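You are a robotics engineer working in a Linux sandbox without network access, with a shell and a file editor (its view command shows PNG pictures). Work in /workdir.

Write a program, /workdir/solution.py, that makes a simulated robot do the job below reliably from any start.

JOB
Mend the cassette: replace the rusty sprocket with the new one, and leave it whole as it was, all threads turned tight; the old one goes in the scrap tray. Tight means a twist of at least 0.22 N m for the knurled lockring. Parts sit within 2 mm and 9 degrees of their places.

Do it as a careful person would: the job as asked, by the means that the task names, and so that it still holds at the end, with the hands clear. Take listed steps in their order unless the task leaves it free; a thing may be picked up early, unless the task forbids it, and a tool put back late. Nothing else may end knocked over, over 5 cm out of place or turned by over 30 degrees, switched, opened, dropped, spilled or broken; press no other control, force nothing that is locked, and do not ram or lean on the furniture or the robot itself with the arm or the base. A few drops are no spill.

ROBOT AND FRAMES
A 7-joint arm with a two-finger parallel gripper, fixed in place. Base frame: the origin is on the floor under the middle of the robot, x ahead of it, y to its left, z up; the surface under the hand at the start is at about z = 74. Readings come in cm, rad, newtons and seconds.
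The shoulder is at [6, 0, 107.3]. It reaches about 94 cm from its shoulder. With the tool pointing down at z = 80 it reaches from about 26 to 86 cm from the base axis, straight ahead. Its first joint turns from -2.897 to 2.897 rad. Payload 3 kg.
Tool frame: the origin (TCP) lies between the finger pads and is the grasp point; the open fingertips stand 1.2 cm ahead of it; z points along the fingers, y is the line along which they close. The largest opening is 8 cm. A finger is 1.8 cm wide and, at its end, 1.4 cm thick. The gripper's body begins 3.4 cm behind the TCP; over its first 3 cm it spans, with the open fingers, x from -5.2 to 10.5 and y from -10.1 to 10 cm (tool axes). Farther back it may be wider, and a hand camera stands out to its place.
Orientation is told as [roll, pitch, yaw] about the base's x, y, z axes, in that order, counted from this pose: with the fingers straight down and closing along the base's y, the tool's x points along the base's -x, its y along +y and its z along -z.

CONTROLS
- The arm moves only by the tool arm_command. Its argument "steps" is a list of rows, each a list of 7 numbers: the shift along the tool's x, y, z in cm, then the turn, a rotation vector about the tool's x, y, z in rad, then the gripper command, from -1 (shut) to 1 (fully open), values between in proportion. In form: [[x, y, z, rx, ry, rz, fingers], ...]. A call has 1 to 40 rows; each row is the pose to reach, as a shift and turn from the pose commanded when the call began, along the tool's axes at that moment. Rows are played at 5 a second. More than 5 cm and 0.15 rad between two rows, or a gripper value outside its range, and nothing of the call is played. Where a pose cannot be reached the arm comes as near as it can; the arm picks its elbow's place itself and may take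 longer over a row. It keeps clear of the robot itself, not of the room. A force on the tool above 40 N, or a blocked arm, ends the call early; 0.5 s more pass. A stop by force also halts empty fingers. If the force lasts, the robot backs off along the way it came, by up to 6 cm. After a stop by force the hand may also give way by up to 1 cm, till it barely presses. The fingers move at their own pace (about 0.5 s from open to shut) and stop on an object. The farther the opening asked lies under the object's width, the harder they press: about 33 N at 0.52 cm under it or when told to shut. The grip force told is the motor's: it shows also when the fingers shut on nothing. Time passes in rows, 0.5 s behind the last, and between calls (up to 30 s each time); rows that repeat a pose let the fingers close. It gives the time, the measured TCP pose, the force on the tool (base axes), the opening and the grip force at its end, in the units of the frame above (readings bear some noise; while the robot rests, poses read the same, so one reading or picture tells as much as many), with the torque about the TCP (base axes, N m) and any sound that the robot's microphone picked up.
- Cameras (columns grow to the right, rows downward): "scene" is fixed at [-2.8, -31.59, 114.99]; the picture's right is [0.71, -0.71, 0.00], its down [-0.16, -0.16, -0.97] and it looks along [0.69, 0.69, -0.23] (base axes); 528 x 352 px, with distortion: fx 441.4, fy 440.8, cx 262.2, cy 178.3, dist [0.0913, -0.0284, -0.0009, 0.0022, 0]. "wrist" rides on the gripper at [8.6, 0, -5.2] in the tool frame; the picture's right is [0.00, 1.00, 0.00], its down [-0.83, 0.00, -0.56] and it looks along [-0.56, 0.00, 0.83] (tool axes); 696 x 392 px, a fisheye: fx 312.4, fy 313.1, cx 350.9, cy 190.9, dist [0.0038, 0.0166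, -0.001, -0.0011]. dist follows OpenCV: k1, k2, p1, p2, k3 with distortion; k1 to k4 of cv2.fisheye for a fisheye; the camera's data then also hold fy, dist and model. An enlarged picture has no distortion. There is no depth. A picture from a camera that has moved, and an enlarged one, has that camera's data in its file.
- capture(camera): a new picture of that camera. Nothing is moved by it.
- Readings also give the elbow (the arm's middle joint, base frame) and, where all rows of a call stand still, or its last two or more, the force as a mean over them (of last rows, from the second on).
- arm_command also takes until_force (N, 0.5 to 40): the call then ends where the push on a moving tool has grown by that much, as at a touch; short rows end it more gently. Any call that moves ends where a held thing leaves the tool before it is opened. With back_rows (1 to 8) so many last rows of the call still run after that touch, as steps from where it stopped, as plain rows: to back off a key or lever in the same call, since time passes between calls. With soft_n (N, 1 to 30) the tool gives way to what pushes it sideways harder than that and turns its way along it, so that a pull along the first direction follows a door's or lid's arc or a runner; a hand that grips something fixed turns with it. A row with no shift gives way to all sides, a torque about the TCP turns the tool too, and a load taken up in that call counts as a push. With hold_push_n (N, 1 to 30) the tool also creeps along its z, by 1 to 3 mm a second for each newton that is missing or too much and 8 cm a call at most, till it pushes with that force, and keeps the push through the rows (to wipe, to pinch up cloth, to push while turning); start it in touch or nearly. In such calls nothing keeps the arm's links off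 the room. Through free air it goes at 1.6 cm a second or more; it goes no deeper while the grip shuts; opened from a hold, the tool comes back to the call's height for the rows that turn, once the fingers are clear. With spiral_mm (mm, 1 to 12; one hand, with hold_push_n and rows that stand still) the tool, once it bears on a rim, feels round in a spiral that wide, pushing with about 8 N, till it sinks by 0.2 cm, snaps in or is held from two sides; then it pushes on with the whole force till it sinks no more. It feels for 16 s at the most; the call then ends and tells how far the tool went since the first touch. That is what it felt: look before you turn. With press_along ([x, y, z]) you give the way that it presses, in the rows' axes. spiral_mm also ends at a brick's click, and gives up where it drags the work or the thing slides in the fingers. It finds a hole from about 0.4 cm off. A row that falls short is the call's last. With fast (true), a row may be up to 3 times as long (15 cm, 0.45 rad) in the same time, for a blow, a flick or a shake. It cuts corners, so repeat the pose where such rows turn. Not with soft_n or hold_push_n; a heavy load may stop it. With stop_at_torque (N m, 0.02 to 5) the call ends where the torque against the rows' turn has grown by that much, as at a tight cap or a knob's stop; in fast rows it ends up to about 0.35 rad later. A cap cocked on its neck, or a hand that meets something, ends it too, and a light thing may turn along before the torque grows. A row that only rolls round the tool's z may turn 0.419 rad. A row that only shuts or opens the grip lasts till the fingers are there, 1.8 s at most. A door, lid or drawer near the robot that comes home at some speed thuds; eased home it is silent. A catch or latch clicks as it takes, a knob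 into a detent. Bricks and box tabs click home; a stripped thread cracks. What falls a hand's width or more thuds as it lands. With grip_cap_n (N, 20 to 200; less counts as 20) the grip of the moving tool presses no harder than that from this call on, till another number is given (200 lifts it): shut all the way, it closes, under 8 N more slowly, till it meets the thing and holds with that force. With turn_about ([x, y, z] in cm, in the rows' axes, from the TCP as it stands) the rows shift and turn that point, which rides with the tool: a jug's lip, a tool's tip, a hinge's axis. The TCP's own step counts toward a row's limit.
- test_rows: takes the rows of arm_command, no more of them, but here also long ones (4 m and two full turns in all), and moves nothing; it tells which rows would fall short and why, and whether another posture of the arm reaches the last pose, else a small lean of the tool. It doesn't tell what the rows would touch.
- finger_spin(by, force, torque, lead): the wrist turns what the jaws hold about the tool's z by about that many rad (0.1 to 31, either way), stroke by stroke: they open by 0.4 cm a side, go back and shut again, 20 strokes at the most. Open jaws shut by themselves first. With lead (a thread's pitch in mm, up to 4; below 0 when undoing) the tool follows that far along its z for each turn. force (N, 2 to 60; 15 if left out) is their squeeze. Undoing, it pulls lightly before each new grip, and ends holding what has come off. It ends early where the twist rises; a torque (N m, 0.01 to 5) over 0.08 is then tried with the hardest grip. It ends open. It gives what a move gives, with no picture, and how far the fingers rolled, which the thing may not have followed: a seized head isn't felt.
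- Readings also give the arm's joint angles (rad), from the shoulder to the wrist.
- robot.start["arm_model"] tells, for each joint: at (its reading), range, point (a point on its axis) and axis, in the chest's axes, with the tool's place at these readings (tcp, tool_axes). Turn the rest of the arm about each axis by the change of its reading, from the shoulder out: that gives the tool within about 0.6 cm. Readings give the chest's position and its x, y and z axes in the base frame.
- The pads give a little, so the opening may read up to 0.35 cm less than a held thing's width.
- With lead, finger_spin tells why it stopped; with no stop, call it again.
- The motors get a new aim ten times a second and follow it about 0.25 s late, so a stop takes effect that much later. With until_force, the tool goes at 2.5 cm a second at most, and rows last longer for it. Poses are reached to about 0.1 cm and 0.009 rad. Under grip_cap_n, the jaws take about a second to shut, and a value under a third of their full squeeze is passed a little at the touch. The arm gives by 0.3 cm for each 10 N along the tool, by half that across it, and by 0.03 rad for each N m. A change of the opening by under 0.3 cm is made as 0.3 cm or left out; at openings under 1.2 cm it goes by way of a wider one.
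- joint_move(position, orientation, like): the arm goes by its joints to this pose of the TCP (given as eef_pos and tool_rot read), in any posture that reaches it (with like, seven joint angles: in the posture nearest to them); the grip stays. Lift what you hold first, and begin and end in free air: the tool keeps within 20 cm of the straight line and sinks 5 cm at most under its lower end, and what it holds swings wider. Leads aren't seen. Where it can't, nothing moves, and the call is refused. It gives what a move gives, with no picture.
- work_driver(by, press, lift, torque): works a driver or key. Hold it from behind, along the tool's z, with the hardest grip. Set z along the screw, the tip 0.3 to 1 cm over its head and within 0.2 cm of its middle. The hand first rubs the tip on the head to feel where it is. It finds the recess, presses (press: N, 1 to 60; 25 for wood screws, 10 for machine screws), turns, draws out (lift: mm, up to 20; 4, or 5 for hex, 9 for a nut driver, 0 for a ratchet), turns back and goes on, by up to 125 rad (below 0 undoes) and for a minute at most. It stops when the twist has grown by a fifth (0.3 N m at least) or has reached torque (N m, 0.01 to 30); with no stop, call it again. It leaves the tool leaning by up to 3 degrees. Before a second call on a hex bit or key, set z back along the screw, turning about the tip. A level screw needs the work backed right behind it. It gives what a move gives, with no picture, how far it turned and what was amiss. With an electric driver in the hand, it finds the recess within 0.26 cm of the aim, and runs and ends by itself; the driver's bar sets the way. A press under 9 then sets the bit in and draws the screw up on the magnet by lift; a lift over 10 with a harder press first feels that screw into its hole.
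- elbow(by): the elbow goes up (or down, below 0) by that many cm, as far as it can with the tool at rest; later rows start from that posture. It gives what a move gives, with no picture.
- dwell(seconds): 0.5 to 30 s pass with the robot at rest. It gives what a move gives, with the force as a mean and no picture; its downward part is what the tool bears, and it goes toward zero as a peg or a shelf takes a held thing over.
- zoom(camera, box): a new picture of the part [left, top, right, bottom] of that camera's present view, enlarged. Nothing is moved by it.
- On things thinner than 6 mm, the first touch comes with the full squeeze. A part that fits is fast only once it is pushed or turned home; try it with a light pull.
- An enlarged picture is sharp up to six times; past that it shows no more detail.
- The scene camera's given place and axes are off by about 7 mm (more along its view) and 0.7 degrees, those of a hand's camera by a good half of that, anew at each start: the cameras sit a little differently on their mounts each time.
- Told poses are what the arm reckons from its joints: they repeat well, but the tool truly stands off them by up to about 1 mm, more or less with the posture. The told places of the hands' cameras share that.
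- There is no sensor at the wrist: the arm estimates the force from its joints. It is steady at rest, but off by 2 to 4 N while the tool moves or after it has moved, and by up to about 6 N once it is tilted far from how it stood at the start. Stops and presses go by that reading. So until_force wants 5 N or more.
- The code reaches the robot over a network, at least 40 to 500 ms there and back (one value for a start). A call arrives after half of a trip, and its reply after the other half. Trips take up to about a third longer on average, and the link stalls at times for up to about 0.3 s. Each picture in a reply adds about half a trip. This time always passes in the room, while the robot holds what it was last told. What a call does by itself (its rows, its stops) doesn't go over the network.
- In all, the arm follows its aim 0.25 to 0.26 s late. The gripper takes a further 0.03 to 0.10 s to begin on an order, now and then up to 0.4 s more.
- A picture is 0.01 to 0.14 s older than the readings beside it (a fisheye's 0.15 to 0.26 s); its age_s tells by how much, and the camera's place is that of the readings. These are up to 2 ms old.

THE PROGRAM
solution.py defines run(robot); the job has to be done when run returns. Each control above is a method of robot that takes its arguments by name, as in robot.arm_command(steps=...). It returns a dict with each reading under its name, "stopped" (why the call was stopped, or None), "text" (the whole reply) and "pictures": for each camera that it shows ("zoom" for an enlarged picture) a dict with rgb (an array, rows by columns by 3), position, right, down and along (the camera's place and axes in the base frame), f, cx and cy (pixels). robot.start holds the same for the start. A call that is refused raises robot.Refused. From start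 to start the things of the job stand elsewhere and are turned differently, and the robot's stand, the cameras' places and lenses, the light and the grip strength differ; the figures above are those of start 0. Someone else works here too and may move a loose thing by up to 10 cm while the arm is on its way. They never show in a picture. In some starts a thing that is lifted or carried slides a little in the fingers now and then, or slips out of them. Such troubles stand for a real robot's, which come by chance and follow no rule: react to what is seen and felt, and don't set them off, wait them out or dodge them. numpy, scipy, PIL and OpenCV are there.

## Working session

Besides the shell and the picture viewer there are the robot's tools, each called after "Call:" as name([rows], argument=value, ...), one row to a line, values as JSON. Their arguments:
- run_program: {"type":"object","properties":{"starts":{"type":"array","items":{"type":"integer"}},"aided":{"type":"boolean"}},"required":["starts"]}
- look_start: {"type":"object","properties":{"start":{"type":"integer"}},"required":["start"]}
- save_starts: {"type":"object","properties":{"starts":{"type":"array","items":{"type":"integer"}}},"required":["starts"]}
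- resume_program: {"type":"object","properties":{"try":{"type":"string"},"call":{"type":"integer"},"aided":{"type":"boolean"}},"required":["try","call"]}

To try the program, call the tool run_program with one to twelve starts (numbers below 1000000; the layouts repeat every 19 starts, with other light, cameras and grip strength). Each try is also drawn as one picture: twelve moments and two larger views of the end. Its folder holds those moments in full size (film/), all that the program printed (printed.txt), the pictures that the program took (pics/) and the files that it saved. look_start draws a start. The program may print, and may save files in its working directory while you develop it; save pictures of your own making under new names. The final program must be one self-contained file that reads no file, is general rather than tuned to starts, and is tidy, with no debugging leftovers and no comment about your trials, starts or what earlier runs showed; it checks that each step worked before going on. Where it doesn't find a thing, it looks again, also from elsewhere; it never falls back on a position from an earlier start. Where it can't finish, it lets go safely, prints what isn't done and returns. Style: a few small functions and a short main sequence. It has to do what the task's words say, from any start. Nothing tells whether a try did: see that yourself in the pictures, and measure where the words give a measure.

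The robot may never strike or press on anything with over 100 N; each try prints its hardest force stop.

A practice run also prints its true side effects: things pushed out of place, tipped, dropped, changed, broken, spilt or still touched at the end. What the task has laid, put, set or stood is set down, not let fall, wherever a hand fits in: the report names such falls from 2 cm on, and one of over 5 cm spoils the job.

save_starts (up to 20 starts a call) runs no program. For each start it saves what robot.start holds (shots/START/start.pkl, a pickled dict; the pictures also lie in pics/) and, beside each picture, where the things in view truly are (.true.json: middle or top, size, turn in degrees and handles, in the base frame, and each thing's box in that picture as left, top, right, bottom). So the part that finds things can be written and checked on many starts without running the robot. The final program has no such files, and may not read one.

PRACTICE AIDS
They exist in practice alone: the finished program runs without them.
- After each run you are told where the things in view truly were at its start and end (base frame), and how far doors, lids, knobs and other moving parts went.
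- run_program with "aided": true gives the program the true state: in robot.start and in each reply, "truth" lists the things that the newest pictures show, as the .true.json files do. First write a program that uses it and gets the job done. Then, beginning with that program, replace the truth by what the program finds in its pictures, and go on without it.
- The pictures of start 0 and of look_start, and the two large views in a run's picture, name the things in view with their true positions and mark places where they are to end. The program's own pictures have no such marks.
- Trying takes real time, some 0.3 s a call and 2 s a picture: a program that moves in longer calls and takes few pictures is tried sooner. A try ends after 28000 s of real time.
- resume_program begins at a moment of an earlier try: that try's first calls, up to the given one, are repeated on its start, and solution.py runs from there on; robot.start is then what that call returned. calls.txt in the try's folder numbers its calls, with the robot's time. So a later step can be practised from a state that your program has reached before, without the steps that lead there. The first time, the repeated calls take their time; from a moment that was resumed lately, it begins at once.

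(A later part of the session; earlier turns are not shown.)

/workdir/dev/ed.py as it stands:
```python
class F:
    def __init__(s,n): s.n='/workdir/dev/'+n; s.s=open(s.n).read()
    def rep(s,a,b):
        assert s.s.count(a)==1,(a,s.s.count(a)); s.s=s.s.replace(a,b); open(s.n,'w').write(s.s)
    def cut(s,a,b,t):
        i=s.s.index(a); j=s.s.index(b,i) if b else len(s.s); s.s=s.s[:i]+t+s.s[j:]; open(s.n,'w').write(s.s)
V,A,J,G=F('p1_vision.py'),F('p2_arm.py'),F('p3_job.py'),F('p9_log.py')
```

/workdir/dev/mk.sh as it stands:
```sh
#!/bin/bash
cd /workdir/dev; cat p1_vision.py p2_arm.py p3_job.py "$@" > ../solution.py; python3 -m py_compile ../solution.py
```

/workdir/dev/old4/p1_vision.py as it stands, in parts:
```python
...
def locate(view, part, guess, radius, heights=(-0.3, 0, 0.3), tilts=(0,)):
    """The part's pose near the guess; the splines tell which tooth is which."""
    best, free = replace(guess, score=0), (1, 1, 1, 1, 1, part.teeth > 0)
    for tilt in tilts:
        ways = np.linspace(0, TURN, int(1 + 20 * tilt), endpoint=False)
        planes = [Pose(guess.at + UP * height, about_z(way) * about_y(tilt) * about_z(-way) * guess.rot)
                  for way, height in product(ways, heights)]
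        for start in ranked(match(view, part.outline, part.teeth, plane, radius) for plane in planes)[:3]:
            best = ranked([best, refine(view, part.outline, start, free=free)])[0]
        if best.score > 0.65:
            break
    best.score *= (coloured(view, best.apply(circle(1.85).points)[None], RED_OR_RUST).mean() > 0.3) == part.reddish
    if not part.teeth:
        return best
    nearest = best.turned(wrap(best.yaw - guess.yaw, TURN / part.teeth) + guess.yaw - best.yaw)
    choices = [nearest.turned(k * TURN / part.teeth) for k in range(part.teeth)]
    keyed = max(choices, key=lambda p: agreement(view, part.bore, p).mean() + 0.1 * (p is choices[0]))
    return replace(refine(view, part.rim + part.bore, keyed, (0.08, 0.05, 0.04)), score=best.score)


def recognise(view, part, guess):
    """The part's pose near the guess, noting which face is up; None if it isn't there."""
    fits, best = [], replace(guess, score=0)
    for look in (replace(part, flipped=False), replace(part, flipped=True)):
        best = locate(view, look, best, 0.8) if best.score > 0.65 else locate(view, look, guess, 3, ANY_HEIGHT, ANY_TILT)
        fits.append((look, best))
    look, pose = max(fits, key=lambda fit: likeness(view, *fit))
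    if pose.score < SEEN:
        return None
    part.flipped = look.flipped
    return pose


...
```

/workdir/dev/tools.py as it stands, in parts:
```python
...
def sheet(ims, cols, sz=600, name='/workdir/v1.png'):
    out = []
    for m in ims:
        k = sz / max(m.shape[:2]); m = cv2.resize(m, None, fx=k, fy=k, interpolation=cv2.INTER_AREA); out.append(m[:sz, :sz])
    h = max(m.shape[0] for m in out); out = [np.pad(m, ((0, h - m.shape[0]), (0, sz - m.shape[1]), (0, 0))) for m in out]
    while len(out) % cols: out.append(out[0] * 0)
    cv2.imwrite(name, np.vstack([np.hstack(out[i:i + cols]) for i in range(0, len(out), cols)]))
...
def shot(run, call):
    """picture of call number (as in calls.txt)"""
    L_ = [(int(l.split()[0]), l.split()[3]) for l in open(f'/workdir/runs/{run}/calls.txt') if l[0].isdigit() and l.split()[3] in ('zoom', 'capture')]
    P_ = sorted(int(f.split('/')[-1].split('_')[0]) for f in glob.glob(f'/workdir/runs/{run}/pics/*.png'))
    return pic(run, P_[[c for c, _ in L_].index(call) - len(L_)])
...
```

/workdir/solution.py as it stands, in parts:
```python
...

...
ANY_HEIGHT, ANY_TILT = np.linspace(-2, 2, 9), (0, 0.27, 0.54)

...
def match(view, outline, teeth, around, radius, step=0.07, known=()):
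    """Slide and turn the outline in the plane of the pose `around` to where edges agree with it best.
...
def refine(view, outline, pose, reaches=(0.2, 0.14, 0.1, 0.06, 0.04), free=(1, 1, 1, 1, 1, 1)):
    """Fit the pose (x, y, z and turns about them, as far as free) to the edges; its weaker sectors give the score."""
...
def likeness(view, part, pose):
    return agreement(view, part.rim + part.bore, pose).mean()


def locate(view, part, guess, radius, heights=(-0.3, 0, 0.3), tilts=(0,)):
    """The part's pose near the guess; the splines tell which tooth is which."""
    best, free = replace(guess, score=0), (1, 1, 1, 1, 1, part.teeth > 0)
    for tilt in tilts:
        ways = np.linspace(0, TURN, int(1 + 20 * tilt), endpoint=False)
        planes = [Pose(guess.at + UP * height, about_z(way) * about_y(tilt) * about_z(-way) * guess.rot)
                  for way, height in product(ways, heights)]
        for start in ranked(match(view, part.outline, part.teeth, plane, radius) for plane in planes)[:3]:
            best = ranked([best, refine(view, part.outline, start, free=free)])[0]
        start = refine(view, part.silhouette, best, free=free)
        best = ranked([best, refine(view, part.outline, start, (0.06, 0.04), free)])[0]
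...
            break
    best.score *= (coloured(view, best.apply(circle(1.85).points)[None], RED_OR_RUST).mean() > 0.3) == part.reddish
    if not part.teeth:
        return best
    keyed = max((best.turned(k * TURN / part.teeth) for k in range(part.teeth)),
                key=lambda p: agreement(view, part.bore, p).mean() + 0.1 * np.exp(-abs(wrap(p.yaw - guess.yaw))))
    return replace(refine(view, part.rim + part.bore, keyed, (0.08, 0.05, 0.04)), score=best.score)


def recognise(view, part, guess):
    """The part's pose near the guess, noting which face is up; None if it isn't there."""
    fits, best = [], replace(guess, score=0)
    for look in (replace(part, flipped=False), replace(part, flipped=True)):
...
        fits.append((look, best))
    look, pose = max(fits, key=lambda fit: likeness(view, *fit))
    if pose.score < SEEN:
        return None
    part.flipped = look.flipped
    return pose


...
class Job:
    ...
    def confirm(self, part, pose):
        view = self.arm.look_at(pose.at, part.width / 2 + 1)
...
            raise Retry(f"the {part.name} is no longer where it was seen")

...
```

```bash
cd /workdir/dev; cat > /tmp/e.py <<'E'
import sys; sys.path.insert(0,'/workdir/dev')
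from ed import *
J.rep("if likeness(view, part, refine(view, part.rim + part.bore, pose)) < 0.35:","if match(view, part.outline, 0, pose, 0.2).score < 0.3:")
V.rep('''        best = locate(view, look, best, 0.8) if best.score > 0.65 else locate(view, look, guess, 3, ANY_HEIGHT, ANY_TILT)
''','''        search = (best, 0.8) if best.score > CERTAIN else (guess, 3, ANY_HEIGHT, ANY_TILT)
        best = locate(view, look, *search)
''')
V.rep("        if best.score > 0.65:\n","        if best.score > CERTAIN:\n")
V.rep("SEEN = 0.56    # the least score of a part that is really there\n","SEEN = 0.56       # the least score of a part that is really there\nCERTAIN = 0.65    # a score that ends the search\n")
E
python3 /tmp/e.py && ./mk.sh && cd .. && awk 'length>120' solution.py; python3 - <<'E'
import ast,re,collections
s=open('/workdir/solution.py').read(); t=ast.parse(s)
names=set()
for n in ast.walk(t):
    if isinstance(n,(ast.FunctionDef,ast.ClassDef)): names.add(n.name)
    elif isinstance(n,ast.Name) and isinstance(n.ctx,ast.Store): names.add(n.id)
    elif isinstance(n,ast.alias): names.add(n.asname or n.name)
print('unused',[n for n in names if len(re.findall(r'\b'+n+r'\b',s))<2])
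print(sorted(((n.end_lineno-n.lineno+1,n.name) for n in ast.walk(t) if isinstance(n,ast.FunctionDef)),reverse=True)[:6])
print(re.findall(r'open\(|print\(|truth|pickle|import .*',s), len(s.split('\n')))
E
tail -c 120 solution.py | od -c | tail -3; cp dev/p[1239]_*.py dev/old5/; md5sum solution.py
```

```text
unused ['__mul__', '__getitem__', 'run']
[(22, 'match'), (22, 'grip'), (20, 'hand_for'), (19, 'locate'), (18, 'guesses'), (17, 'turn_over')]
['import dataclass, replace', 'import product', 'import cv2', 'import numpy as np', 'import binary_closing, binary_fill_holes, binary_opening, gaussian_filter1d', 'import least_squares', 'import Rotation as Rot', 'print(', 'print('] 1005
0000140   _   n   a   m   e   _   _   }   ,       {   p   a   r   t   .
0000160   n   a   m   e   }   "   )  \n
0000170
b25874e04672a328aec603694a4ee716  solution.py
```

Call:
run_program(starts=[2001,3002,4017,5123,6250,7311,8464,9587,10642,21799,32808,43933])

```text
start 2001: the program ran to its end; ended at 883 s after 320 calls; force stops 0; side effects: none; picture: runs/036_start2001/film.png
truly, at the start (base frame, cm): new sprocket middle [70.6, 14.4, 76.4], turned -90.0 degrees; fifteen tooth sprocket middle [64.6, 31.4, 88.9], turned -90.0 degrees; fourteen tooth sprocket middle [64.6, 31.4, 89.4], turned -90.0 degrees; thirteen tooth sprocket middle [64.6, 31.4, 89.8], turned -90.0 degrees; twelve tooth sprocket middle [64.6, 31.4, 90.3], turned -90.0 degrees; eleven tooth sprocket middle [64.6, 31.4, 90.8], turned -90.0 degrees; knurled lockring middle [64.6, 31.4, 91.2], turned -90.0 degrees; rusty sprocket middle [64.6, 31.4, 88.4], turned -90.0 degrees; scrap tray top [57.6, 7.4, 75.8], turned 90.0 degrees
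truly, at the end (base frame, cm): new sprocket middle [64.6, 31.4, 88.4], turned -89.0 degrees; fifteen tooth sprocket middle [64.6, 31.4, 88.9], turned -89.0 degrees; fourteen tooth sprocket middle [64.5, 31.4, 89.4], turned -90.0 degrees; thirteen tooth sprocket middle [64.6, 31.4, 89.8], turned -90.0 degrees; twelve tooth sprocket middle [64.6, 31.4, 90.3], turned -89.0 degrees; eleven tooth sprocket middle [64.6, 31.4, 90.8], turned -89.0 degrees; knurled lockring middle [64.6, 31.4, 91.2], turned 82.0 degrees; rusty sprocket middle [57.7, 7.4, 76.0], turned -100.0 degrees; scrap tray top [57.6, 7.4, 75.8], turned 90.0 degrees; scrap tray middle [57.6, 7.4, 76.8], turned -90.0 degrees; rear hub in its axle vice middle [64.6, 31.4, 83.7], turned -90.0 degrees; cassette work board middle [64.6, 31.4, 75.1], turned -90.0 degrees

start 3002: the program ran to its end; ended at 2209 s after 638 calls; force stops 0; side effects: none; picture: runs/036_start3002/film.png
truly, at the start (base frame, cm): new sprocket middle [70.6, 14.4, 76.4], turned -90.0 degrees; fifteen tooth sprocket middle [64.6, 31.4, 88.9], turned -90.0 degrees; fourteen tooth sprocket middle [64.6, 31.4, 89.4], turned -90.0 degrees; thirteen tooth sprocket middle [64.6, 31.4, 89.8], turned -90.0 degrees; twelve tooth sprocket middle [64.6, 31.4, 90.3], turned -90.0 degrees; eleven tooth sprocket middle [64.6, 31.4, 90.8], turned -90.0 degrees; knurled lockring middle [64.6, 31.4, 91.2], turned -90.0 degrees; rusty sprocket middle [64.6, 31.4, 88.4], turned -90.0 degrees; scrap tray top [57.6, 7.4, 75.8], turned 90.0 degrees; rear hub in its axle vice middle [64.6, 31.4, 83.7], turned -90.0 degrees
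truly, at the end (base frame, cm): new sprocket middle [64.6, 31.5, 88.4], turned -89.0 degrees; fifteen tooth sprocket middle [64.5, 30.1, 90.8], turned -83.0 degrees; fourteen tooth sprocket middle [52.5, 48.9, 75.6], turned -100.0 degrees; thirteen tooth sprocket middle [52.0, 40.5, 75.6], turned -102.0 degrees; twelve tooth sprocket middle [51.9, 32.5, 75.6], turned -99.0 degrees; eleven tooth sprocket middle [51.8, 25.0, 75.6], turned -100.0 degrees; knurled lockring middle [51.4, 18.0, 76.0], turned 90.0 degrees; rusty sprocket middle [57.8, 7.4, 76.0], turned -100.0 degrees; scrap tray top [57.6, 7.4, 75.8], turned 90.0 degrees; rear hub in its axle vice middle [64.6, 31.4, 83.7], turned -90.0 degrees; cassette work board middle [64.6, 31.4, 75.1], turned -90.0 degrees; cassette leaflet middle [92.4, 30.7, 87.3], turned -91.0 degrees
lay_aside, 13-tooth sprocket: stopped in row 5: the held thing left the tool; the commanded pose is now the measured one
slide_on, 15-tooth sprocket: stopped in row 7: the held thing left the tool; the commanded pose is now the measured one
slide_on, 15-tooth sprocket: the 15-tooth sprocket is not in sight
slide_on, 15-tooth sprocket: the 15-tooth sprocket is not in sight
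slide_on, 15-tooth sprocket: the 15-tooth sprocket is not in sight
slide_on, 15-tooth sprocket: the 15-tooth sprocket is not in sight
slide_on, 15-tooth sprocket: the 15-tooth sprocket is not in sight
slide_on, 15-tooth sprocket: the 15-tooth sprocket is not in sight
slide_on, 15-tooth sprocket: the 15-tooth sprocket is not in sight
slide_on, 15-tooth sprocket: the 15-tooth sprocket is not in sight
slide_on, 15-tooth sprocket: the 15-tooth sprocket is not in sight
slide_on, 15-tooth sprocket: the 15-tooth sprocket is not in sight
slide_on, 15-tooth sprocket: the 15-tooth sprocket is not in sight
Not done: slide_on, 15-tooth sprocket
Not done: slide_on, 14-tooth sprocket
Not done: slide_on, 13-tooth sprocket
Not done: slide_on, 12-tooth sprocket
Not done: slide_on, 11-tooth sprocket
Not done: screw_on, lockring
Not done: scrap, rusty sprocket

start 4017: the program ran to its end; ended at 923 s after 347 calls; force stops 0; side effects: none; picture: runs/036_start4017/film.png
truly, at the start (base frame, cm): new sprocket middle [70.6, 14.4, 76.4], turned -90.0 degrees; fifteen tooth sprocket middle [64.6, 31.4, 88.9], turned -90.0 degrees; fourteen tooth sprocket middle [64.6, 31.4, 89.4], turned -90.0 degrees; thirteen tooth sprocket middle [64.6, 31.4, 89.8], turned -90.0 degrees; twelve tooth sprocket middle [64.6, 31.4, 90.3], turned -90.0 degrees; eleven tooth sprocket middle [64.6, 31.4, 90.8], turned -90.0 degrees; knurled lockring middle [64.6, 31.4, 91.2], turned -90.0 degrees; rusty sprocket middle [64.6, 31.4, 88.4], turned -90.0 degrees; scrap tray top [57.6, 7.4, 75.8], turned 90.0 degrees
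truly, at the end (base frame, cm): new sprocket middle [64.6, 31.5, 88.4], turned -89.0 degrees; fifteen tooth sprocket middle [64.6, 31.4, 88.9], turned -89.0 degrees; fourteen tooth sprocket middle [64.6, 31.5, 89.4], turned -90.0 degrees; thirteen tooth sprocket middle [64.6, 31.5, 89.8], turned -90.0 degrees; twelve tooth sprocket middle [64.5, 31.4, 90.3], turned -90.0 degrees; eleven tooth sprocket middle [64.6, 31.4, 90.8], turned -90.0 degrees; knurled lockring middle [64.6, 31.4, 91.2], turned 75.0 degrees; rusty sprocket middle [57.8, 7.3, 76.0], turned -101.0 degrees; scrap tray top [57.6, 7.4, 75.8], turned 90.0 degrees; scrap tray middle [57.6, 7.4, 76.8], turned -90.0 degrees; rear hub in its axle vice middle [64.6, 31.4, 83.7], turned -90.0 degrees; cassette work board middle [64.6, 31.4, 75.1], turned -90.0 degrees
scrap, rusty sprocket: stopped in row 6: the held thing left the tool; the commanded pose is now the measured one

start 5123: the program ran to its end; ended at 1108 s after 435 calls; force stops 0; side effects: none; picture: runs/036_start5123/film.png
truly, at the start (base frame, cm): new sprocket middle [75.6, 9.4, 76.4], turned -90.0 degrees; fifteen tooth sprocket middle [69.6, 26.4, 88.9], turned -90.0 degrees; fourteen tooth sprocket middle [69.6, 26.4, 89.4], turned -90.0 degrees; thirteen tooth sprocket middle [69.6, 26.4, 89.8], turned -90.0 degrees; twelve tooth sprocket middle [69.6, 26.4, 90.3], turned -90.0 degrees; eleven tooth sprocket middle [69.6, 26.4, 90.8], turned -90.0 degrees; knurled lockring middle [69.6, 26.4, 91.2], turned -90.0 degrees; rusty sprocket middle [69.6, 26.4, 88.4], turned -90.0 degrees; scrap tray top [62.6, 2.4, 75.8], turned 90.0 degrees; scrap tray middle [62.6, 2.4, 76.8], turned -90.0 degrees
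truly, at the end (base frame, cm): new sprocket middle [69.6, 26.4, 88.4], turned -90.0 degrees; fifteen tooth sprocket middle [69.6, 26.4, 88.9], turned -89.0 degrees; fourteen tooth sprocket middle [69.6, 26.4, 89.4], turned -90.0 degrees; thirteen tooth sprocket middle [69.6, 26.4, 89.8], turned -90.0 degrees; twelve tooth sprocket middle [69.6, 26.4, 90.3], turned -90.0 degrees; eleven tooth sprocket middle [69.6, 26.4, 90.8], turned -90.0 degrees; knurled lockring middle [69.6, 26.4, 91.2], turned 79.0 degrees; rusty sprocket middle [62.8, 2.4, 76.0], turned -100.0 degrees; scrap tray top [62.6, 2.4, 75.8], turned 90.0 degrees; scrap tray middle [62.6, 2.4, 76.8], turned -90.0 degrees; rear hub in its axle vice middle [69.6, 26.4, 83.7], turned -90.0 degrees; cassette work board middle [69.6, 26.4, 75.1], turned -90.0 degrees
lay_aside, 12-tooth sprocket: stopped in row 5: the held thing left the tool; the commanded pose is now the measured one
slide_on, 12-tooth sprocket: the 12-tooth sprocket is no longer where it was seen
slide_on, 12-tooth sprocket: the 12-tooth sprocket is no longer where it was seen

start 6250: the program ran to its end; ended at 837 s after 339 calls; force stops 0; side effects: none; picture: runs/036_start6250/film.png
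truly, at the start (base frame, cm): new sprocket middle [70.6, 14.4, 76.4], turned -90.0 degrees; fifteen tooth sprocket middle [64.6, 31.4, 88.9], turned -90.0 degrees; fourteen tooth sprocket middle [64.6, 31.4, 89.4], turned -90.0 degrees; thirteen tooth sprocket middle [64.6, 31.4, 89.8], turned -90.0 degrees; twelve tooth sprocket middle [64.6, 31.4, 90.3], turned -90.0 degrees; eleven tooth sprocket middle [64.6, 31.4, 90.8], turned -90.0 degrees; knurled lockring middle [64.6, 31.4, 91.2], turned -90.0 degrees; rusty sprocket middle [64.6, 31.4, 88.4], turned -90.0 degrees; scrap tray top [57.6, 7.4, 75.8], turned 90.0 degrees
truly, at the end (base frame, cm): new sprocket middle [64.6, 31.4, 88.4], turned -90.0 degrees; fifteen tooth sprocket middle [64.6, 31.4, 88.9], turned -90.0 degrees; fourteen tooth sprocket middle [64.6, 31.5, 89.4], turned -90.0 degrees; thirteen tooth sprocket middle [64.6, 31.4, 89.8], turned -90.0 degrees; twelve tooth sprocket middle [64.6, 31.4, 90.3], turned -90.0 degrees; eleven tooth sprocket middle [64.6, 31.4, 90.8], turned -90.0 degrees; knurled lockring middle [64.6, 31.4, 91.2], turned 80.0 degrees; rusty sprocket middle [57.6, 7.3, 76.0], turned -100.0 degrees; scrap tray top [57.6, 7.4, 75.8], turned 90.0 degrees; scrap tray middle [57.6, 7.4, 76.8], turned -90.0 degrees; rear hub in its axle vice middle [64.6, 31.4, 83.7], turned -90.0 degrees; cassette work board middle [64.6, 31.4, 75.1], turned -90.0 degrees
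lay_aside, 13-tooth sprocket: the 13-tooth sprocket does not come off the hub

start 7311: the program ran to its end; ended at 882 s after 326 calls; force stops 0; side effects: none; picture: runs/036_start7311/film.png
truly, at the start (base frame, cm): new sprocket middle [70.6, 14.4, 76.4], turned -90.0 degrees; fifteen tooth sprocket middle [64.6, 31.4, 88.9], turned -90.0 degrees; fourteen tooth sprocket middle [64.6, 31.4, 89.4], turned -90.0 degrees; thirteen tooth sprocket middle [64.6, 31.4, 89.8], turned -90.0 degrees; twelve tooth sprocket middle [64.6, 31.4, 90.3], turned -90.0 degrees; eleven tooth sprocket middle [64.6, 31.4, 90.8], turned -90.0 degrees; knurled lockring middle [64.6, 31.4, 91.2], turned -90.0 degrees; rusty sprocket middle [64.6, 31.4, 88.4], turned -90.0 degrees; scrap tray top [57.6, 7.4, 75.8], turned 90.0 degrees
truly, at the end (base frame, cm): new sprocket middle [64.6, 31.4, 88.4], turned -90.0 degrees; fifteen tooth sprocket middle [64.6, 31.5, 88.9], turned -90.0 degrees; fourteen tooth sprocket middle [64.6, 31.5, 89.4], turned -90.0 degrees; thirteen tooth sprocket middle [64.6, 31.5, 89.8], turned -90.0 degrees; twelve tooth sprocket middle [64.6, 31.4, 90.3], turned -90.0 degrees; eleven tooth sprocket middle [64.6, 31.4, 90.8], turned -90.0 degrees; knurled lockring middle [64.6, 31.5, 91.2], turned 79.0 degrees; rusty sprocket middle [57.7, 7.4, 76.0], turned -100.0 degrees; scrap tray top [57.6, 7.4, 75.8], turned 90.0 degrees; scrap tray middle [57.6, 7.4, 76.8], turned -90.0 degrees; rear hub in its axle vice middle [64.6, 31.5, 83.7], turned -90.0 degrees; cassette work board middle [64.6, 31.4, 75.1], turned -90.0 degrees

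start 8464: the program ran to its end; ended at 823 s after 353 calls; force stops 0; side effects: none; picture: runs/036_start8464/film.png
truly, at the start (base frame, cm): new sprocket middle [70.6, 9.4, 76.4], turned -90.0 degrees; fifteen tooth sprocket middle [64.6, 26.4, 88.9], turned -90.0 degrees; fourteen tooth sprocket middle [64.6, 26.4, 89.4], turned -90.0 degrees; thirteen tooth sprocket middle [64.6, 26.4, 89.8], turned -90.0 degrees; twelve tooth sprocket middle [64.6, 26.4, 90.3], turned -90.0 degrees; eleven tooth sprocket middle [64.6, 26.4, 90.8], turned -90.0 degrees; knurled lockring middle [64.6, 26.4, 91.2], turned -90.0 degrees; rusty sprocket middle [64.6, 26.4, 88.4], turned -90.0 degrees; scrap tray top [57.6, 2.4, 75.8], turned 90.0 degrees; scrap tray middle [57.6, 2.4, 76.8], turned -90.0 degrees
truly, at the end (base frame, cm): new sprocket middle [64.6, 26.5, 88.4], turned -90.0 degrees; fifteen tooth sprocket middle [64.6, 26.4, 88.9], turned -90.0 degrees; fourteen tooth sprocket middle [64.6, 26.4, 89.4], turned -90.0 degrees; thirteen tooth sprocket middle [64.6, 26.4, 89.8], turned -90.0 degrees; twelve tooth sprocket middle [64.6, 26.4, 90.3], turned -90.0 degrees; eleven tooth sprocket middle [64.6, 26.4, 90.8], turned -90.0 degrees; knurled lockring middle [64.6, 26.4, 91.2], turned 75.0 degrees; rusty sprocket middle [57.6, 2.4, 76.0], turned -101.0 degrees; scrap tray top [57.6, 2.4, 75.8], turned 90.0 degrees; scrap tray middle [57.6, 2.4, 76.8], turned -90.0 degrees; rear hub in its axle vice middle [64.6, 26.4, 83.7], turned -90.0 degrees; cassette work board middle [64.6, 26.4, 75.1], turned -90.0 degrees
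lay_aside, 13-tooth sprocket: the 14-tooth sprocket comes along with it

start 9587: the program ran to its end; ended at 916 s after 393 calls; force stops 0; side effects: none; picture: runs/036_start9587/film.png
truly, at the start (base frame, cm): new sprocket middle [70.6, 19.4, 76.4], turned -90.0 degrees; fifteen tooth sprocket middle [64.6, 36.4, 88.9], turned -90.0 degrees; fourteen tooth sprocket middle [64.6, 36.4, 89.4], turned -90.0 degrees; thirteen tooth sprocket middle [64.6, 36.4, 89.8], turned -90.0 degrees; twelve tooth sprocket middle [64.6, 36.4, 90.3], turned -90.0 degrees; eleven tooth sprocket middle [64.6, 36.4, 90.8], turned -90.0 degrees; knurled lockring middle [64.6, 36.4, 91.2], turned -90.0 degrees; rusty sprocket middle [64.6, 36.4, 88.4], turned -90.0 degrees; scrap tray top [57.6, 12.4, 75.8], turned 90.0 degrees; rear hub in its axle vice middle [64.6, 36.4, 83.7], turned -90.0 degrees
truly, at the end (base frame, cm): new sprocket middle [64.6, 36.4, 88.4], turned -90.0 degrees; fifteen tooth sprocket middle [64.6, 36.4, 88.9], turned -90.0 degrees; fourteen tooth sprocket middle [64.6, 36.4, 89.4], turned -90.0 degrees; thirteen tooth sprocket middle [64.6, 36.4, 89.8], turned -89.0 degrees; twelve tooth sprocket middle [64.6, 36.4, 90.3], turned -90.0 degrees; eleven tooth sprocket middle [64.6, 36.4, 90.8], turned -90.0 degrees; knurled lockring middle [64.6, 36.4, 91.2], turned 68.0 degrees; rusty sprocket middle [56.3, 11.8, 76.0], turned -128.0 degrees; scrap tray top [57.6, 12.4, 75.8], turned 90.0 degrees; scrap tray middle [57.6, 12.4, 76.8], turned -90.0 degrees; rear hub in its axle vice middle [64.6, 36.4, 83.7], turned -90.0 degrees; cassette work board middle [64.6, 36.4, 75.1], turned -90.0 degrees
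lay_aside, 12-tooth sprocket: stopped in row 33: the held thing left the tool; the commanded pose is now the measured one
lay_aside, 12-tooth sprocket: stopped in row 11: the held thing left the tool; the commanded pose is now the measured one
lay_aside, 12-tooth sprocket: stopped in row 4: the held thing left the tool; the commanded pose is now the measured one
scrap, rusty sprocket: stopped in row 6: the held thing left the tool; the commanded pose is now the measured one
slide_on, 15-tooth sprocket: stopped in row 4: the held thing left the tool; the commanded pose is now the measured one
screw_on, lockring: the lockring is no longer where it was seen

start 10642: the program ran to its end; ended at 793 s after 329 calls; force stops 0; side effects: none; picture: runs/036_start10642/film.png
truly, at the start (base frame, cm): new sprocket middle [75.6, 4.4, 76.4], turned -90.0 degrees; fifteen tooth sprocket middle [69.6, 21.4, 88.9], turned -90.0 degrees; fourteen tooth sprocket middle [69.6, 21.4, 89.4], turned -90.0 degrees; thirteen tooth sprocket middle [69.6, 21.4, 89.8], turned -90.0 degrees; twelve tooth sprocket middle [69.6, 21.4, 90.3], turned -90.0 degrees; eleven tooth sprocket middle [69.6, 21.4, 90.8], turned -90.0 degrees; knurled lockring middle [69.6, 21.4, 91.2], turned -90.0 degrees; rusty sprocket middle [69.6, 21.4, 88.4], turned -90.0 degrees; scrap tray top [62.6, -2.6, 75.8], turned 90.0 degrees
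truly, at the end (base frame, cm): new sprocket middle [69.6, 21.4, 88.4], turned -90.0 degrees; fifteen tooth sprocket middle [69.6, 21.4, 88.9], turned -90.0 degrees; fourteen tooth sprocket middle [69.6, 21.4, 89.4], turned -90.0 degrees; thirteen tooth sprocket middle [69.6, 21.4, 89.8], turned -90.0 degrees; twelve tooth sprocket middle [69.6, 21.4, 90.3], turned -90.0 degrees; eleven tooth sprocket middle [69.6, 21.4, 90.8], turned -90.0 degrees; knurled lockring middle [69.6, 21.4, 91.2], turned 80.0 degrees; rusty sprocket middle [62.8, -2.6, 76.0], turned -101.0 degrees; scrap tray top [62.6, -2.6, 75.8], turned 90.0 degrees; scrap tray middle [62.6, -2.6, 76.8], turned -90.0 degrees; rear hub in its axle vice middle [69.6, 21.4, 83.7], turned -90.0 degrees; cassette work board middle [69.6, 21.4, 75.1], turned -90.0 degrees

start 21799: the program ran to its end; ended at 781 s after 331 calls; force stops 0; side effects: none; picture: runs/036_start21799/film.png
truly, at the start (base frame, cm): new sprocket middle [70.6, 14.4, 76.4], turned -90.0 degrees; fifteen tooth sprocket middle [64.6, 31.4, 88.9], turned -90.0 degrees; fourteen tooth sprocket middle [64.6, 31.4, 89.4], turned -90.0 degrees; thirteen tooth sprocket middle [64.6, 31.4, 89.8], turned -90.0 degrees; twelve tooth sprocket middle [64.6, 31.4, 90.3], turned -90.0 degrees; eleven tooth sprocket middle [64.6, 31.4, 90.8], turned -90.0 degrees; knurled lockring middle [64.6, 31.4, 91.2], turned -90.0 degrees; rusty sprocket middle [64.6, 31.4, 88.4], turned -90.0 degrees; scrap tray top [57.6, 7.4, 75.8], turned 90.0 degrees; scrap tray middle [57.6, 7.4, 76.8], turned -90.0 degrees
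truly, at the end (base frame, cm): new sprocket middle [64.6, 31.4, 88.4], turned -90.0 degrees; fifteen tooth sprocket middle [64.6, 31.4, 88.9], turned -90.0 degrees; fourteen tooth sprocket middle [64.6, 31.4, 89.4], turned -89.0 degrees; thirteen tooth sprocket middle [64.6, 31.4, 89.8], turned -90.0 degrees; twelve tooth sprocket middle [64.6, 31.4, 90.3], turned -90.0 degrees; eleven tooth sprocket middle [64.6, 31.4, 90.8], turned -90.0 degrees; knurled lockring middle [64.6, 31.4, 91.2], turned 81.0 degrees; rusty sprocket middle [57.7, 7.2, 76.0], turned -100.0 degrees; scrap tray top [57.6, 7.4, 75.8], turned 90.0 degrees; scrap tray middle [57.6, 7.4, 76.8], turned -90.0 degrees; rear hub in its axle vice middle [64.6, 31.4, 83.7], turned -90.0 degrees; cassette work board middle [64.6, 31.4, 75.1], turned -90.0 degrees

start 32808: the program ran to its end; ended at 826 s after 345 calls; force stops 0; side effects: none; picture: runs/036_start32808/film.png
truly, at the start (base frame, cm): new sprocket middle [70.6, 14.4, 76.4], turned -90.0 degrees; fifteen tooth sprocket middle [64.6, 31.4, 88.9], turned -90.0 degrees; fourteen tooth sprocket middle [64.6, 31.4, 89.4], turned -90.0 degrees; thirteen tooth sprocket middle [64.6, 31.4, 89.8], turned -90.0 degrees; twelve tooth sprocket middle [64.6, 31.4, 90.3], turned -90.0 degrees; eleven tooth sprocket middle [64.6, 31.4, 90.8], turned -90.0 degrees; knurled lockring middle [64.6, 31.4, 91.2], turned -90.0 degrees; rusty sprocket middle [64.6, 31.4, 88.4], turned -90.0 degrees; scrap tray top [57.6, 7.4, 75.8], turned 90.0 degrees; rear hub in its axle vice middle [64.6, 31.4, 83.7], turned -90.0 degrees
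truly, at the end (base frame, cm): new sprocket middle [64.6, 31.4, 88.4], turned -90.0 degrees; fifteen tooth sprocket middle [64.6, 31.4, 88.9], turned -90.0 degrees; fourteen tooth sprocket middle [64.6, 31.4, 89.4], turned -90.0 degrees; thirteen tooth sprocket middle [64.6, 31.4, 89.8], turned -90.0 degrees; twelve tooth sprocket middle [64.6, 31.4, 90.3], turned -90.0 degrees; eleven tooth sprocket middle [64.6, 31.4, 90.8], turned -90.0 degrees; knurled lockring middle [64.6, 31.4, 91.2], turned 80.0 degrees; rusty sprocket middle [57.8, 7.3, 76.0], turned -100.0 degrees; scrap tray top [57.6, 7.4, 75.8], turned 90.0 degrees; scrap tray middle [57.6, 7.4, 76.8], turned -90.0 degrees; rear hub in its axle vice middle [64.6, 31.4, 83.7], turned -90.0 degrees; cassette work board middle [64.6, 31.4, 75.1], turned -90.0 degrees
slide_on, 14-tooth sprocket: the 14-tooth sprocket is no longer where it was seen

start 43933: the program ran to its end; ended at 838 s after 363 calls; force stops 0; side effects: none; picture: runs/036_start43933/film.png
truly, at the start (base frame, cm): new sprocket middle [70.6, 14.4, 76.4], turned -90.0 degrees; fifteen tooth sprocket middle [64.6, 31.4, 88.9], turned -90.0 degrees; fourteen tooth sprocket middle [64.6, 31.4, 89.4], turned -90.0 degrees; thirteen tooth sprocket middle [64.6, 31.4, 89.8], turned -90.0 degrees; twelve tooth sprocket middle [64.6, 31.4, 90.3], turned -90.0 degrees; eleven tooth sprocket middle [64.6, 31.4, 90.8], turned -90.0 degrees; knurled lockring middle [64.6, 31.4, 91.2], turned -90.0 degrees; rusty sprocket middle [64.6, 31.4, 88.4], turned -90.0 degrees; scrap tray top [57.6, 7.4, 75.8], turned 90.0 degrees; scrap tray middle [57.6, 7.4, 76.8], turned -90.0 degrees
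truly, at the end (base frame, cm): new sprocket middle [64.6, 31.5, 88.4], turned -90.0 degrees; fifteen tooth sprocket middle [64.6, 31.5, 88.9], turned -90.0 degrees; fourteen tooth sprocket middle [64.6, 31.4, 89.4], turned -90.0 degrees; thirteen tooth sprocket middle [64.6, 31.4, 89.8], turned -90.0 degrees; twelve tooth sprocket middle [64.6, 31.4, 90.3], turned -90.0 degrees; eleven tooth sprocket middle [64.6, 31.4, 90.8], turned -90.0 degrees; knurled lockring middle [64.6, 31.4, 91.2], turned 71.0 degrees; rusty sprocket middle [57.6, 7.4, 76.0], turned -101.0 degrees; scrap tray top [57.6, 7.4, 75.8], turned 90.0 degrees; scrap tray middle [57.6, 7.4, 76.8], turned -90.0 degrees; rear hub in its axle vice middle [64.6, 31.4, 83.7], turned -90.0 degrees; cassette work board middle [64.6, 31.4, 75.1], turned -90.0 degrees
lay_aside, 13-tooth sprocket: stopped in row 37: the held thing left the tool; the commanded pose is now the measured one
lay_aside, 14-tooth sprocket: stopped in row 8: the held thing left the tool; the commanded pose is now the measured one
```

```bash
cd /workdir/dev; cp ../solution.py old5/solution_036.py; ls ../runs/036_start3002/pics/*.png | wc -l; python3 - <<'E'
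exec(open('tools.py').read())
run='036_start3002'
L_=[(int(l.split()[0]),l.split()[3]) for l in open(f'/workdir/runs/{run}/calls.txt') if l[0].isdigit() and l.split()[3] in('zoom','capture')]
sel=[c for c,k in L_ if 205<c<275]
for c in sel:
    p=shot(run,c); print(c,p.get('model','z')[0],p['position'].round(0).tolist(),end='; ')
E
```

```text
249
208 z [57.0, 11.0, 83.0]; 213 z [56.0, 33.0, 104.0]; 214 z [56.0, 33.0, 104.0]; 219 z [56.0, 30.0, 103.0]; 221 z [63.0, 31.0, 104.0]; 223 z [66.0, 30.0, 104.0]; 225 f [44.0, 31.0, 101.0]; 227 f [48.0, 7.0, 101.0]; 229 f [46.0, 53.0, 101.0]; 231 f [26.0, 32.0, 101.0]; 233 f [44.0, 31.0, 101.0]; 235 f [48.0, 7.0, 101.0]; 237 f [46.0, 53.0, 101.0]; 239 f [26.0, 32.0, 101.0]; 241 f [44.0, 31.0, 101.0]; 243 f [48.0, 8.0, 101.0]; 245 f [46.0, 53.0, 101.0]; 247 f [26.0, 31.0, 101.0]; 249 z [56.0, 32.0, 103.0]; 251 z [63.0, 31.0, 104.0]; 253 z [66.0, 30.0, 104.0]; 257 z [56.0, 30.0, 103.0]; 259 z [63.0, 31.0, 104.0]; 261 z [66.0, 30.0, 104.0]; 263 f [44.0, 32.0, 101.0]; 265 f [48.0, 7.0, 101.0]; 267 f [46.0, 53.0, 101.0]; 269 f [26.0, 32.0, 101.0]; 271 f [44.0, 31.0, 101.0]; 273 f [48.0, 8.0, 101.0]; 
```

View /workdir/runs/036_start3002/film.png

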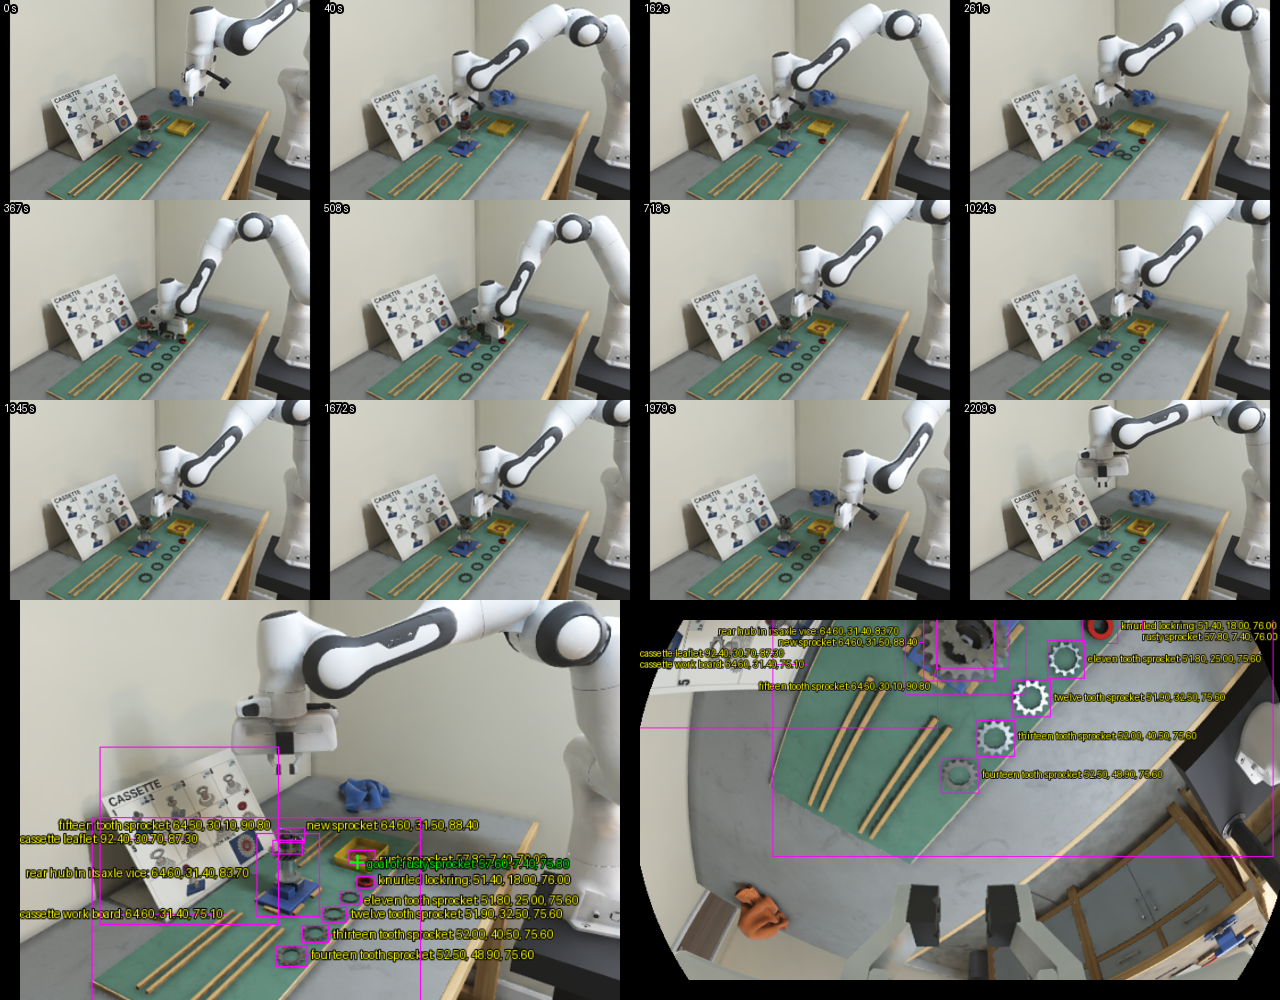

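```bash
cd /workdir/dev; python3 - <<'E'
exec(open('tools.py').read())
sheet([shot('036_start3002',n)['rgb'][...,::-1].copy() for n in (214,219,221,223,249,225)],3,420)
E
```

```text
(no output)
```

View /workdir/v1.png

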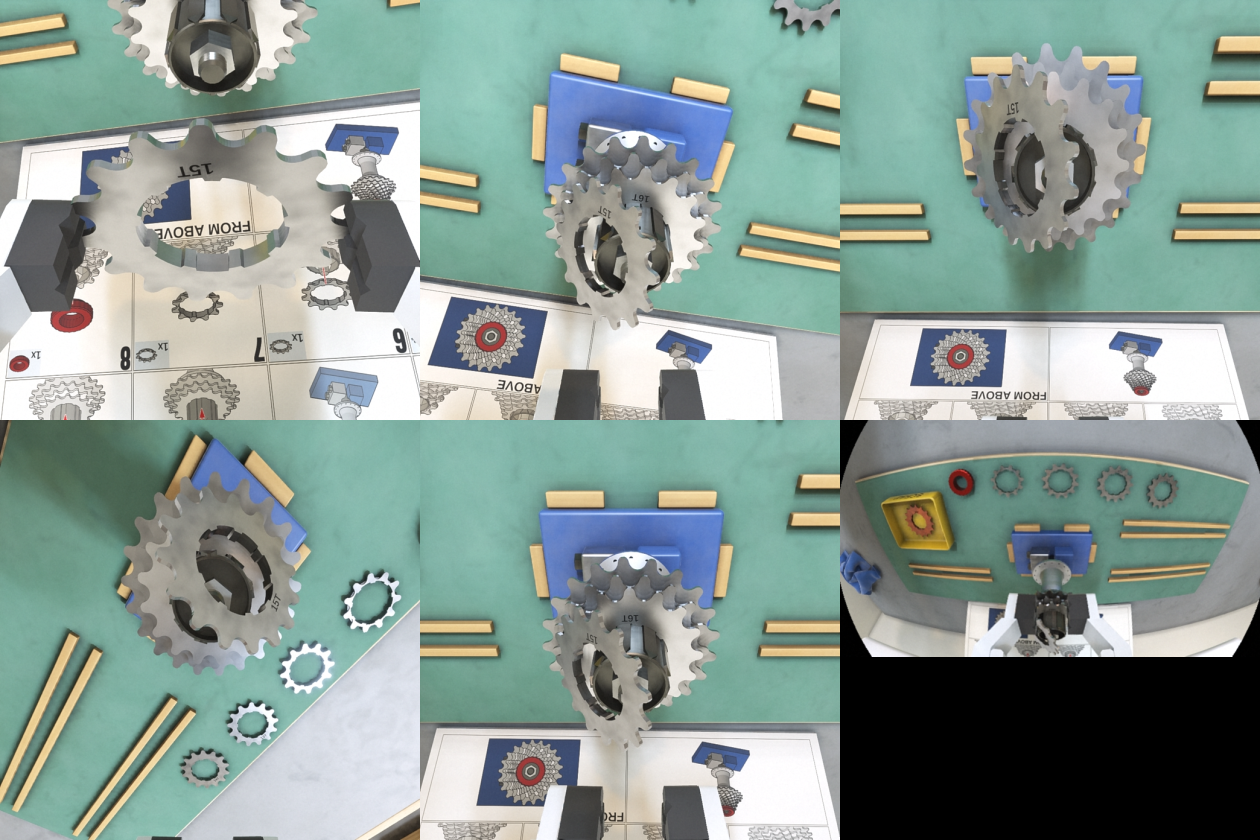

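```bash
cd /workdir/dev; for f in r2.py r4.py r5.py r3.py; do echo "#### $f"; cat $f; done
```

```text
#### r2.py


def setup(robot, mount, hub, lying):
    robot.start = {**robot.start, **robot.dwell(seconds=0.5), **robot.capture(camera="wrist"), "arm_model": {"range": [[-3.64774, 2.07694]] * 7}}
    ring, stack = lockring(), [sprocket(teeth) for teeth in range(11, 16)]
    rusty, new = sprocket(16, "rusty sprocket", True), sprocket(16, "new sprocket")
    new.mounted = False
    job = Job(robot, [ring, *stack, rusty, new])
    job.arm.mount = np.array(mount); job.hub = upright(np.array(hub)); job.stack_yaw = -1.566
    for p, xy in zip(job.parts, lying):
        p.pose = upright(np.array([*xy, hub[2] + MAT + p.height]), -1.745 * (p.teeth > 0)); p.mounted = False
    return job


WORD = {0: 'lockring', 11: 'eleven', 12: 'twelve', 13: 'thirteen', 14: 'fourteen', 15: 'fifteen', 16: 'new'}
def truth(robot, job, part):
    t = [t for t in robot.capture(camera='scene')['truth'] if WORD[part.teeth] in t['name']]
    return t and ((np.array(t[0]['centre']) - job.hub.at).round(1).tolist(), t[0]['tilt'])


def drop(robot, job, part, at, vel, height=CARRY):
    at, vel = job.hub.at + [*at, height], np.array([*vel, 0.0])
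    job.travel(upright(at - 3 * vel, 0.17))
    into = (job.arm.pose.rot * FINGERS_DOWN).inv()
    rows = [[*into.apply(vel * min(i, 4)), 0, 0, 0, -1 if i < 2 else 1] for i in range(1, 7)]
    job.arm.state = robot.arm_command(steps=rows); job.arm.set_jaws(0)
    t = truth(robot, job, part)
    job.empty_hand(part); n = _N[0]
    ok = job.attempt(job.take, part)
    if ok:
        try: job.travel(upright(job.hub.at + STATIONS[0]))
        except Retry as e: ok = False; print(e)
    print('DROP', part.teeth, (at - job.hub.at).round(1).tolist(), vel[:2].tolist(), '->', t, ok, _N[0] - n, 'then', truth(robot, job, part))
    return ok
#### r4.py

MOUNT=[-0.0363, -0.26738, 0.15611, -0.00334, 0.00168, -0.0025]
HUB=[64.538, 31.428, 91.75]
LYING=[(51.3,18.0),(51.8,25.0),(52,32.4),(52.1,40.2)]
#### r5.py
DROPS=[(3,(-5,12),(0,0),4),(3,(-5.5,12.5),(0,0),4),(1,(-3,-2),(2,1),6),(1,(-6,-3.5),(0,0),4),(1,None,None,None),(0,(-3,0),(0,0),4),(0,None,None,None)]
#### r3.py


ATTEMPTS = 5
def truth(robot, job, part):
    t = [t for t in robot.capture(camera='scene').get('truth', []) if WORD[part.teeth] in t['name'] and 'centre' in t]
    return t and ((np.array(t[0]['centre']) - job.hub.at).round(1).tolist(), t[0]['tilt'])


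def drop(robot, job, part, at, vel, height=CARRY):
    def get(part):
        job.take(part, True); job.travel(upright(job.hub.at + STATIONS[0] + UP * 3, job.arm.pose.yaw)); job.see_held(part)
    if not job.holds(part) and not job.attempt(get, part):
        _p(f'RES {part.teeth} not taken'); return False
    if at is None:
        job.set_down(part, job.bare_table()); pose = job.find(part)
        pose = upright(pose.at, np.pi / 2 + wrap(pose.yaw - np.pi / 2, HALF_SPLINE))
        hand = job.grip(part, pose, pose * part.grip(-0.82))
        on_edge = Pose(pose.at, pose.rot * about_y(-1.39)) * job.grasp.inv()
        for lifted in (hand, on_edge):
            job.go(lifted + UP * (part.width / 2 + 0.8), step=1)
        job.arm.lower(on_edge + UP * (part.width / 2 - 1.5), force=5)
        job.arm.drag(pose.rot.apply([-1.7, 0, 0]))
        part.pose = pose * upright(np.array([-3, 0, 0]))
        job.release(); job.take(part); job.park(part)
        _p(f'RES FLIP {part.teeth} -> {truth(robot, job, part)} {part.flipped}')
        n = _N[0]; ok = job.attempt(get, part)
        _p(f'RES   {ok} calls {_N[0] - n} then {truth(robot, job, part)}')
        return ok
    at, vel = job.hub.at + [*at, height], np.array([*vel, 0.0])
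    job.travel(upright(at - 3 * vel, 0.17))
    into = (job.arm.pose.rot * FINGERS_DOWN).inv()
    rows = [[*into.apply(vel * min(i, 4)), 0, 0, 0, -1 if i < 2 else 1] for i in range(1, 7)]
    job.arm.state = robot.arm_command(steps=rows); job.arm.set_jaws(0)
    t = truth(robot, job, part)
    _p(f'RES DROP {part.teeth} {(at - job.hub.at).round(1).tolist()} -> {t}')
    job.empty_hand(part); n = _N[0]; t0 = _time.time()
    ok = job.attempt(get, part)
    _p(f'RES   {ok} calls {_N[0] - n} {_time.time() - t0:.0f}s then {truth(robot, job, part)}')
    return ok


def run(robot):
    job = setup(robot, MOUNT, HUB, LYING)
    last = None; lost = []
    for i, at, vel, h in DROPS:
        part = job.parts[i]
        if part in lost: continue
        if last is not None and last is not part and job.holds(last): job.park(last)
        try:
            if not drop(robot, job, part, at, vel, h): lost.append(part)
        except Retry as e: _p(f'RES harness {e}'); job.empty_hand(part)
        last = part
```

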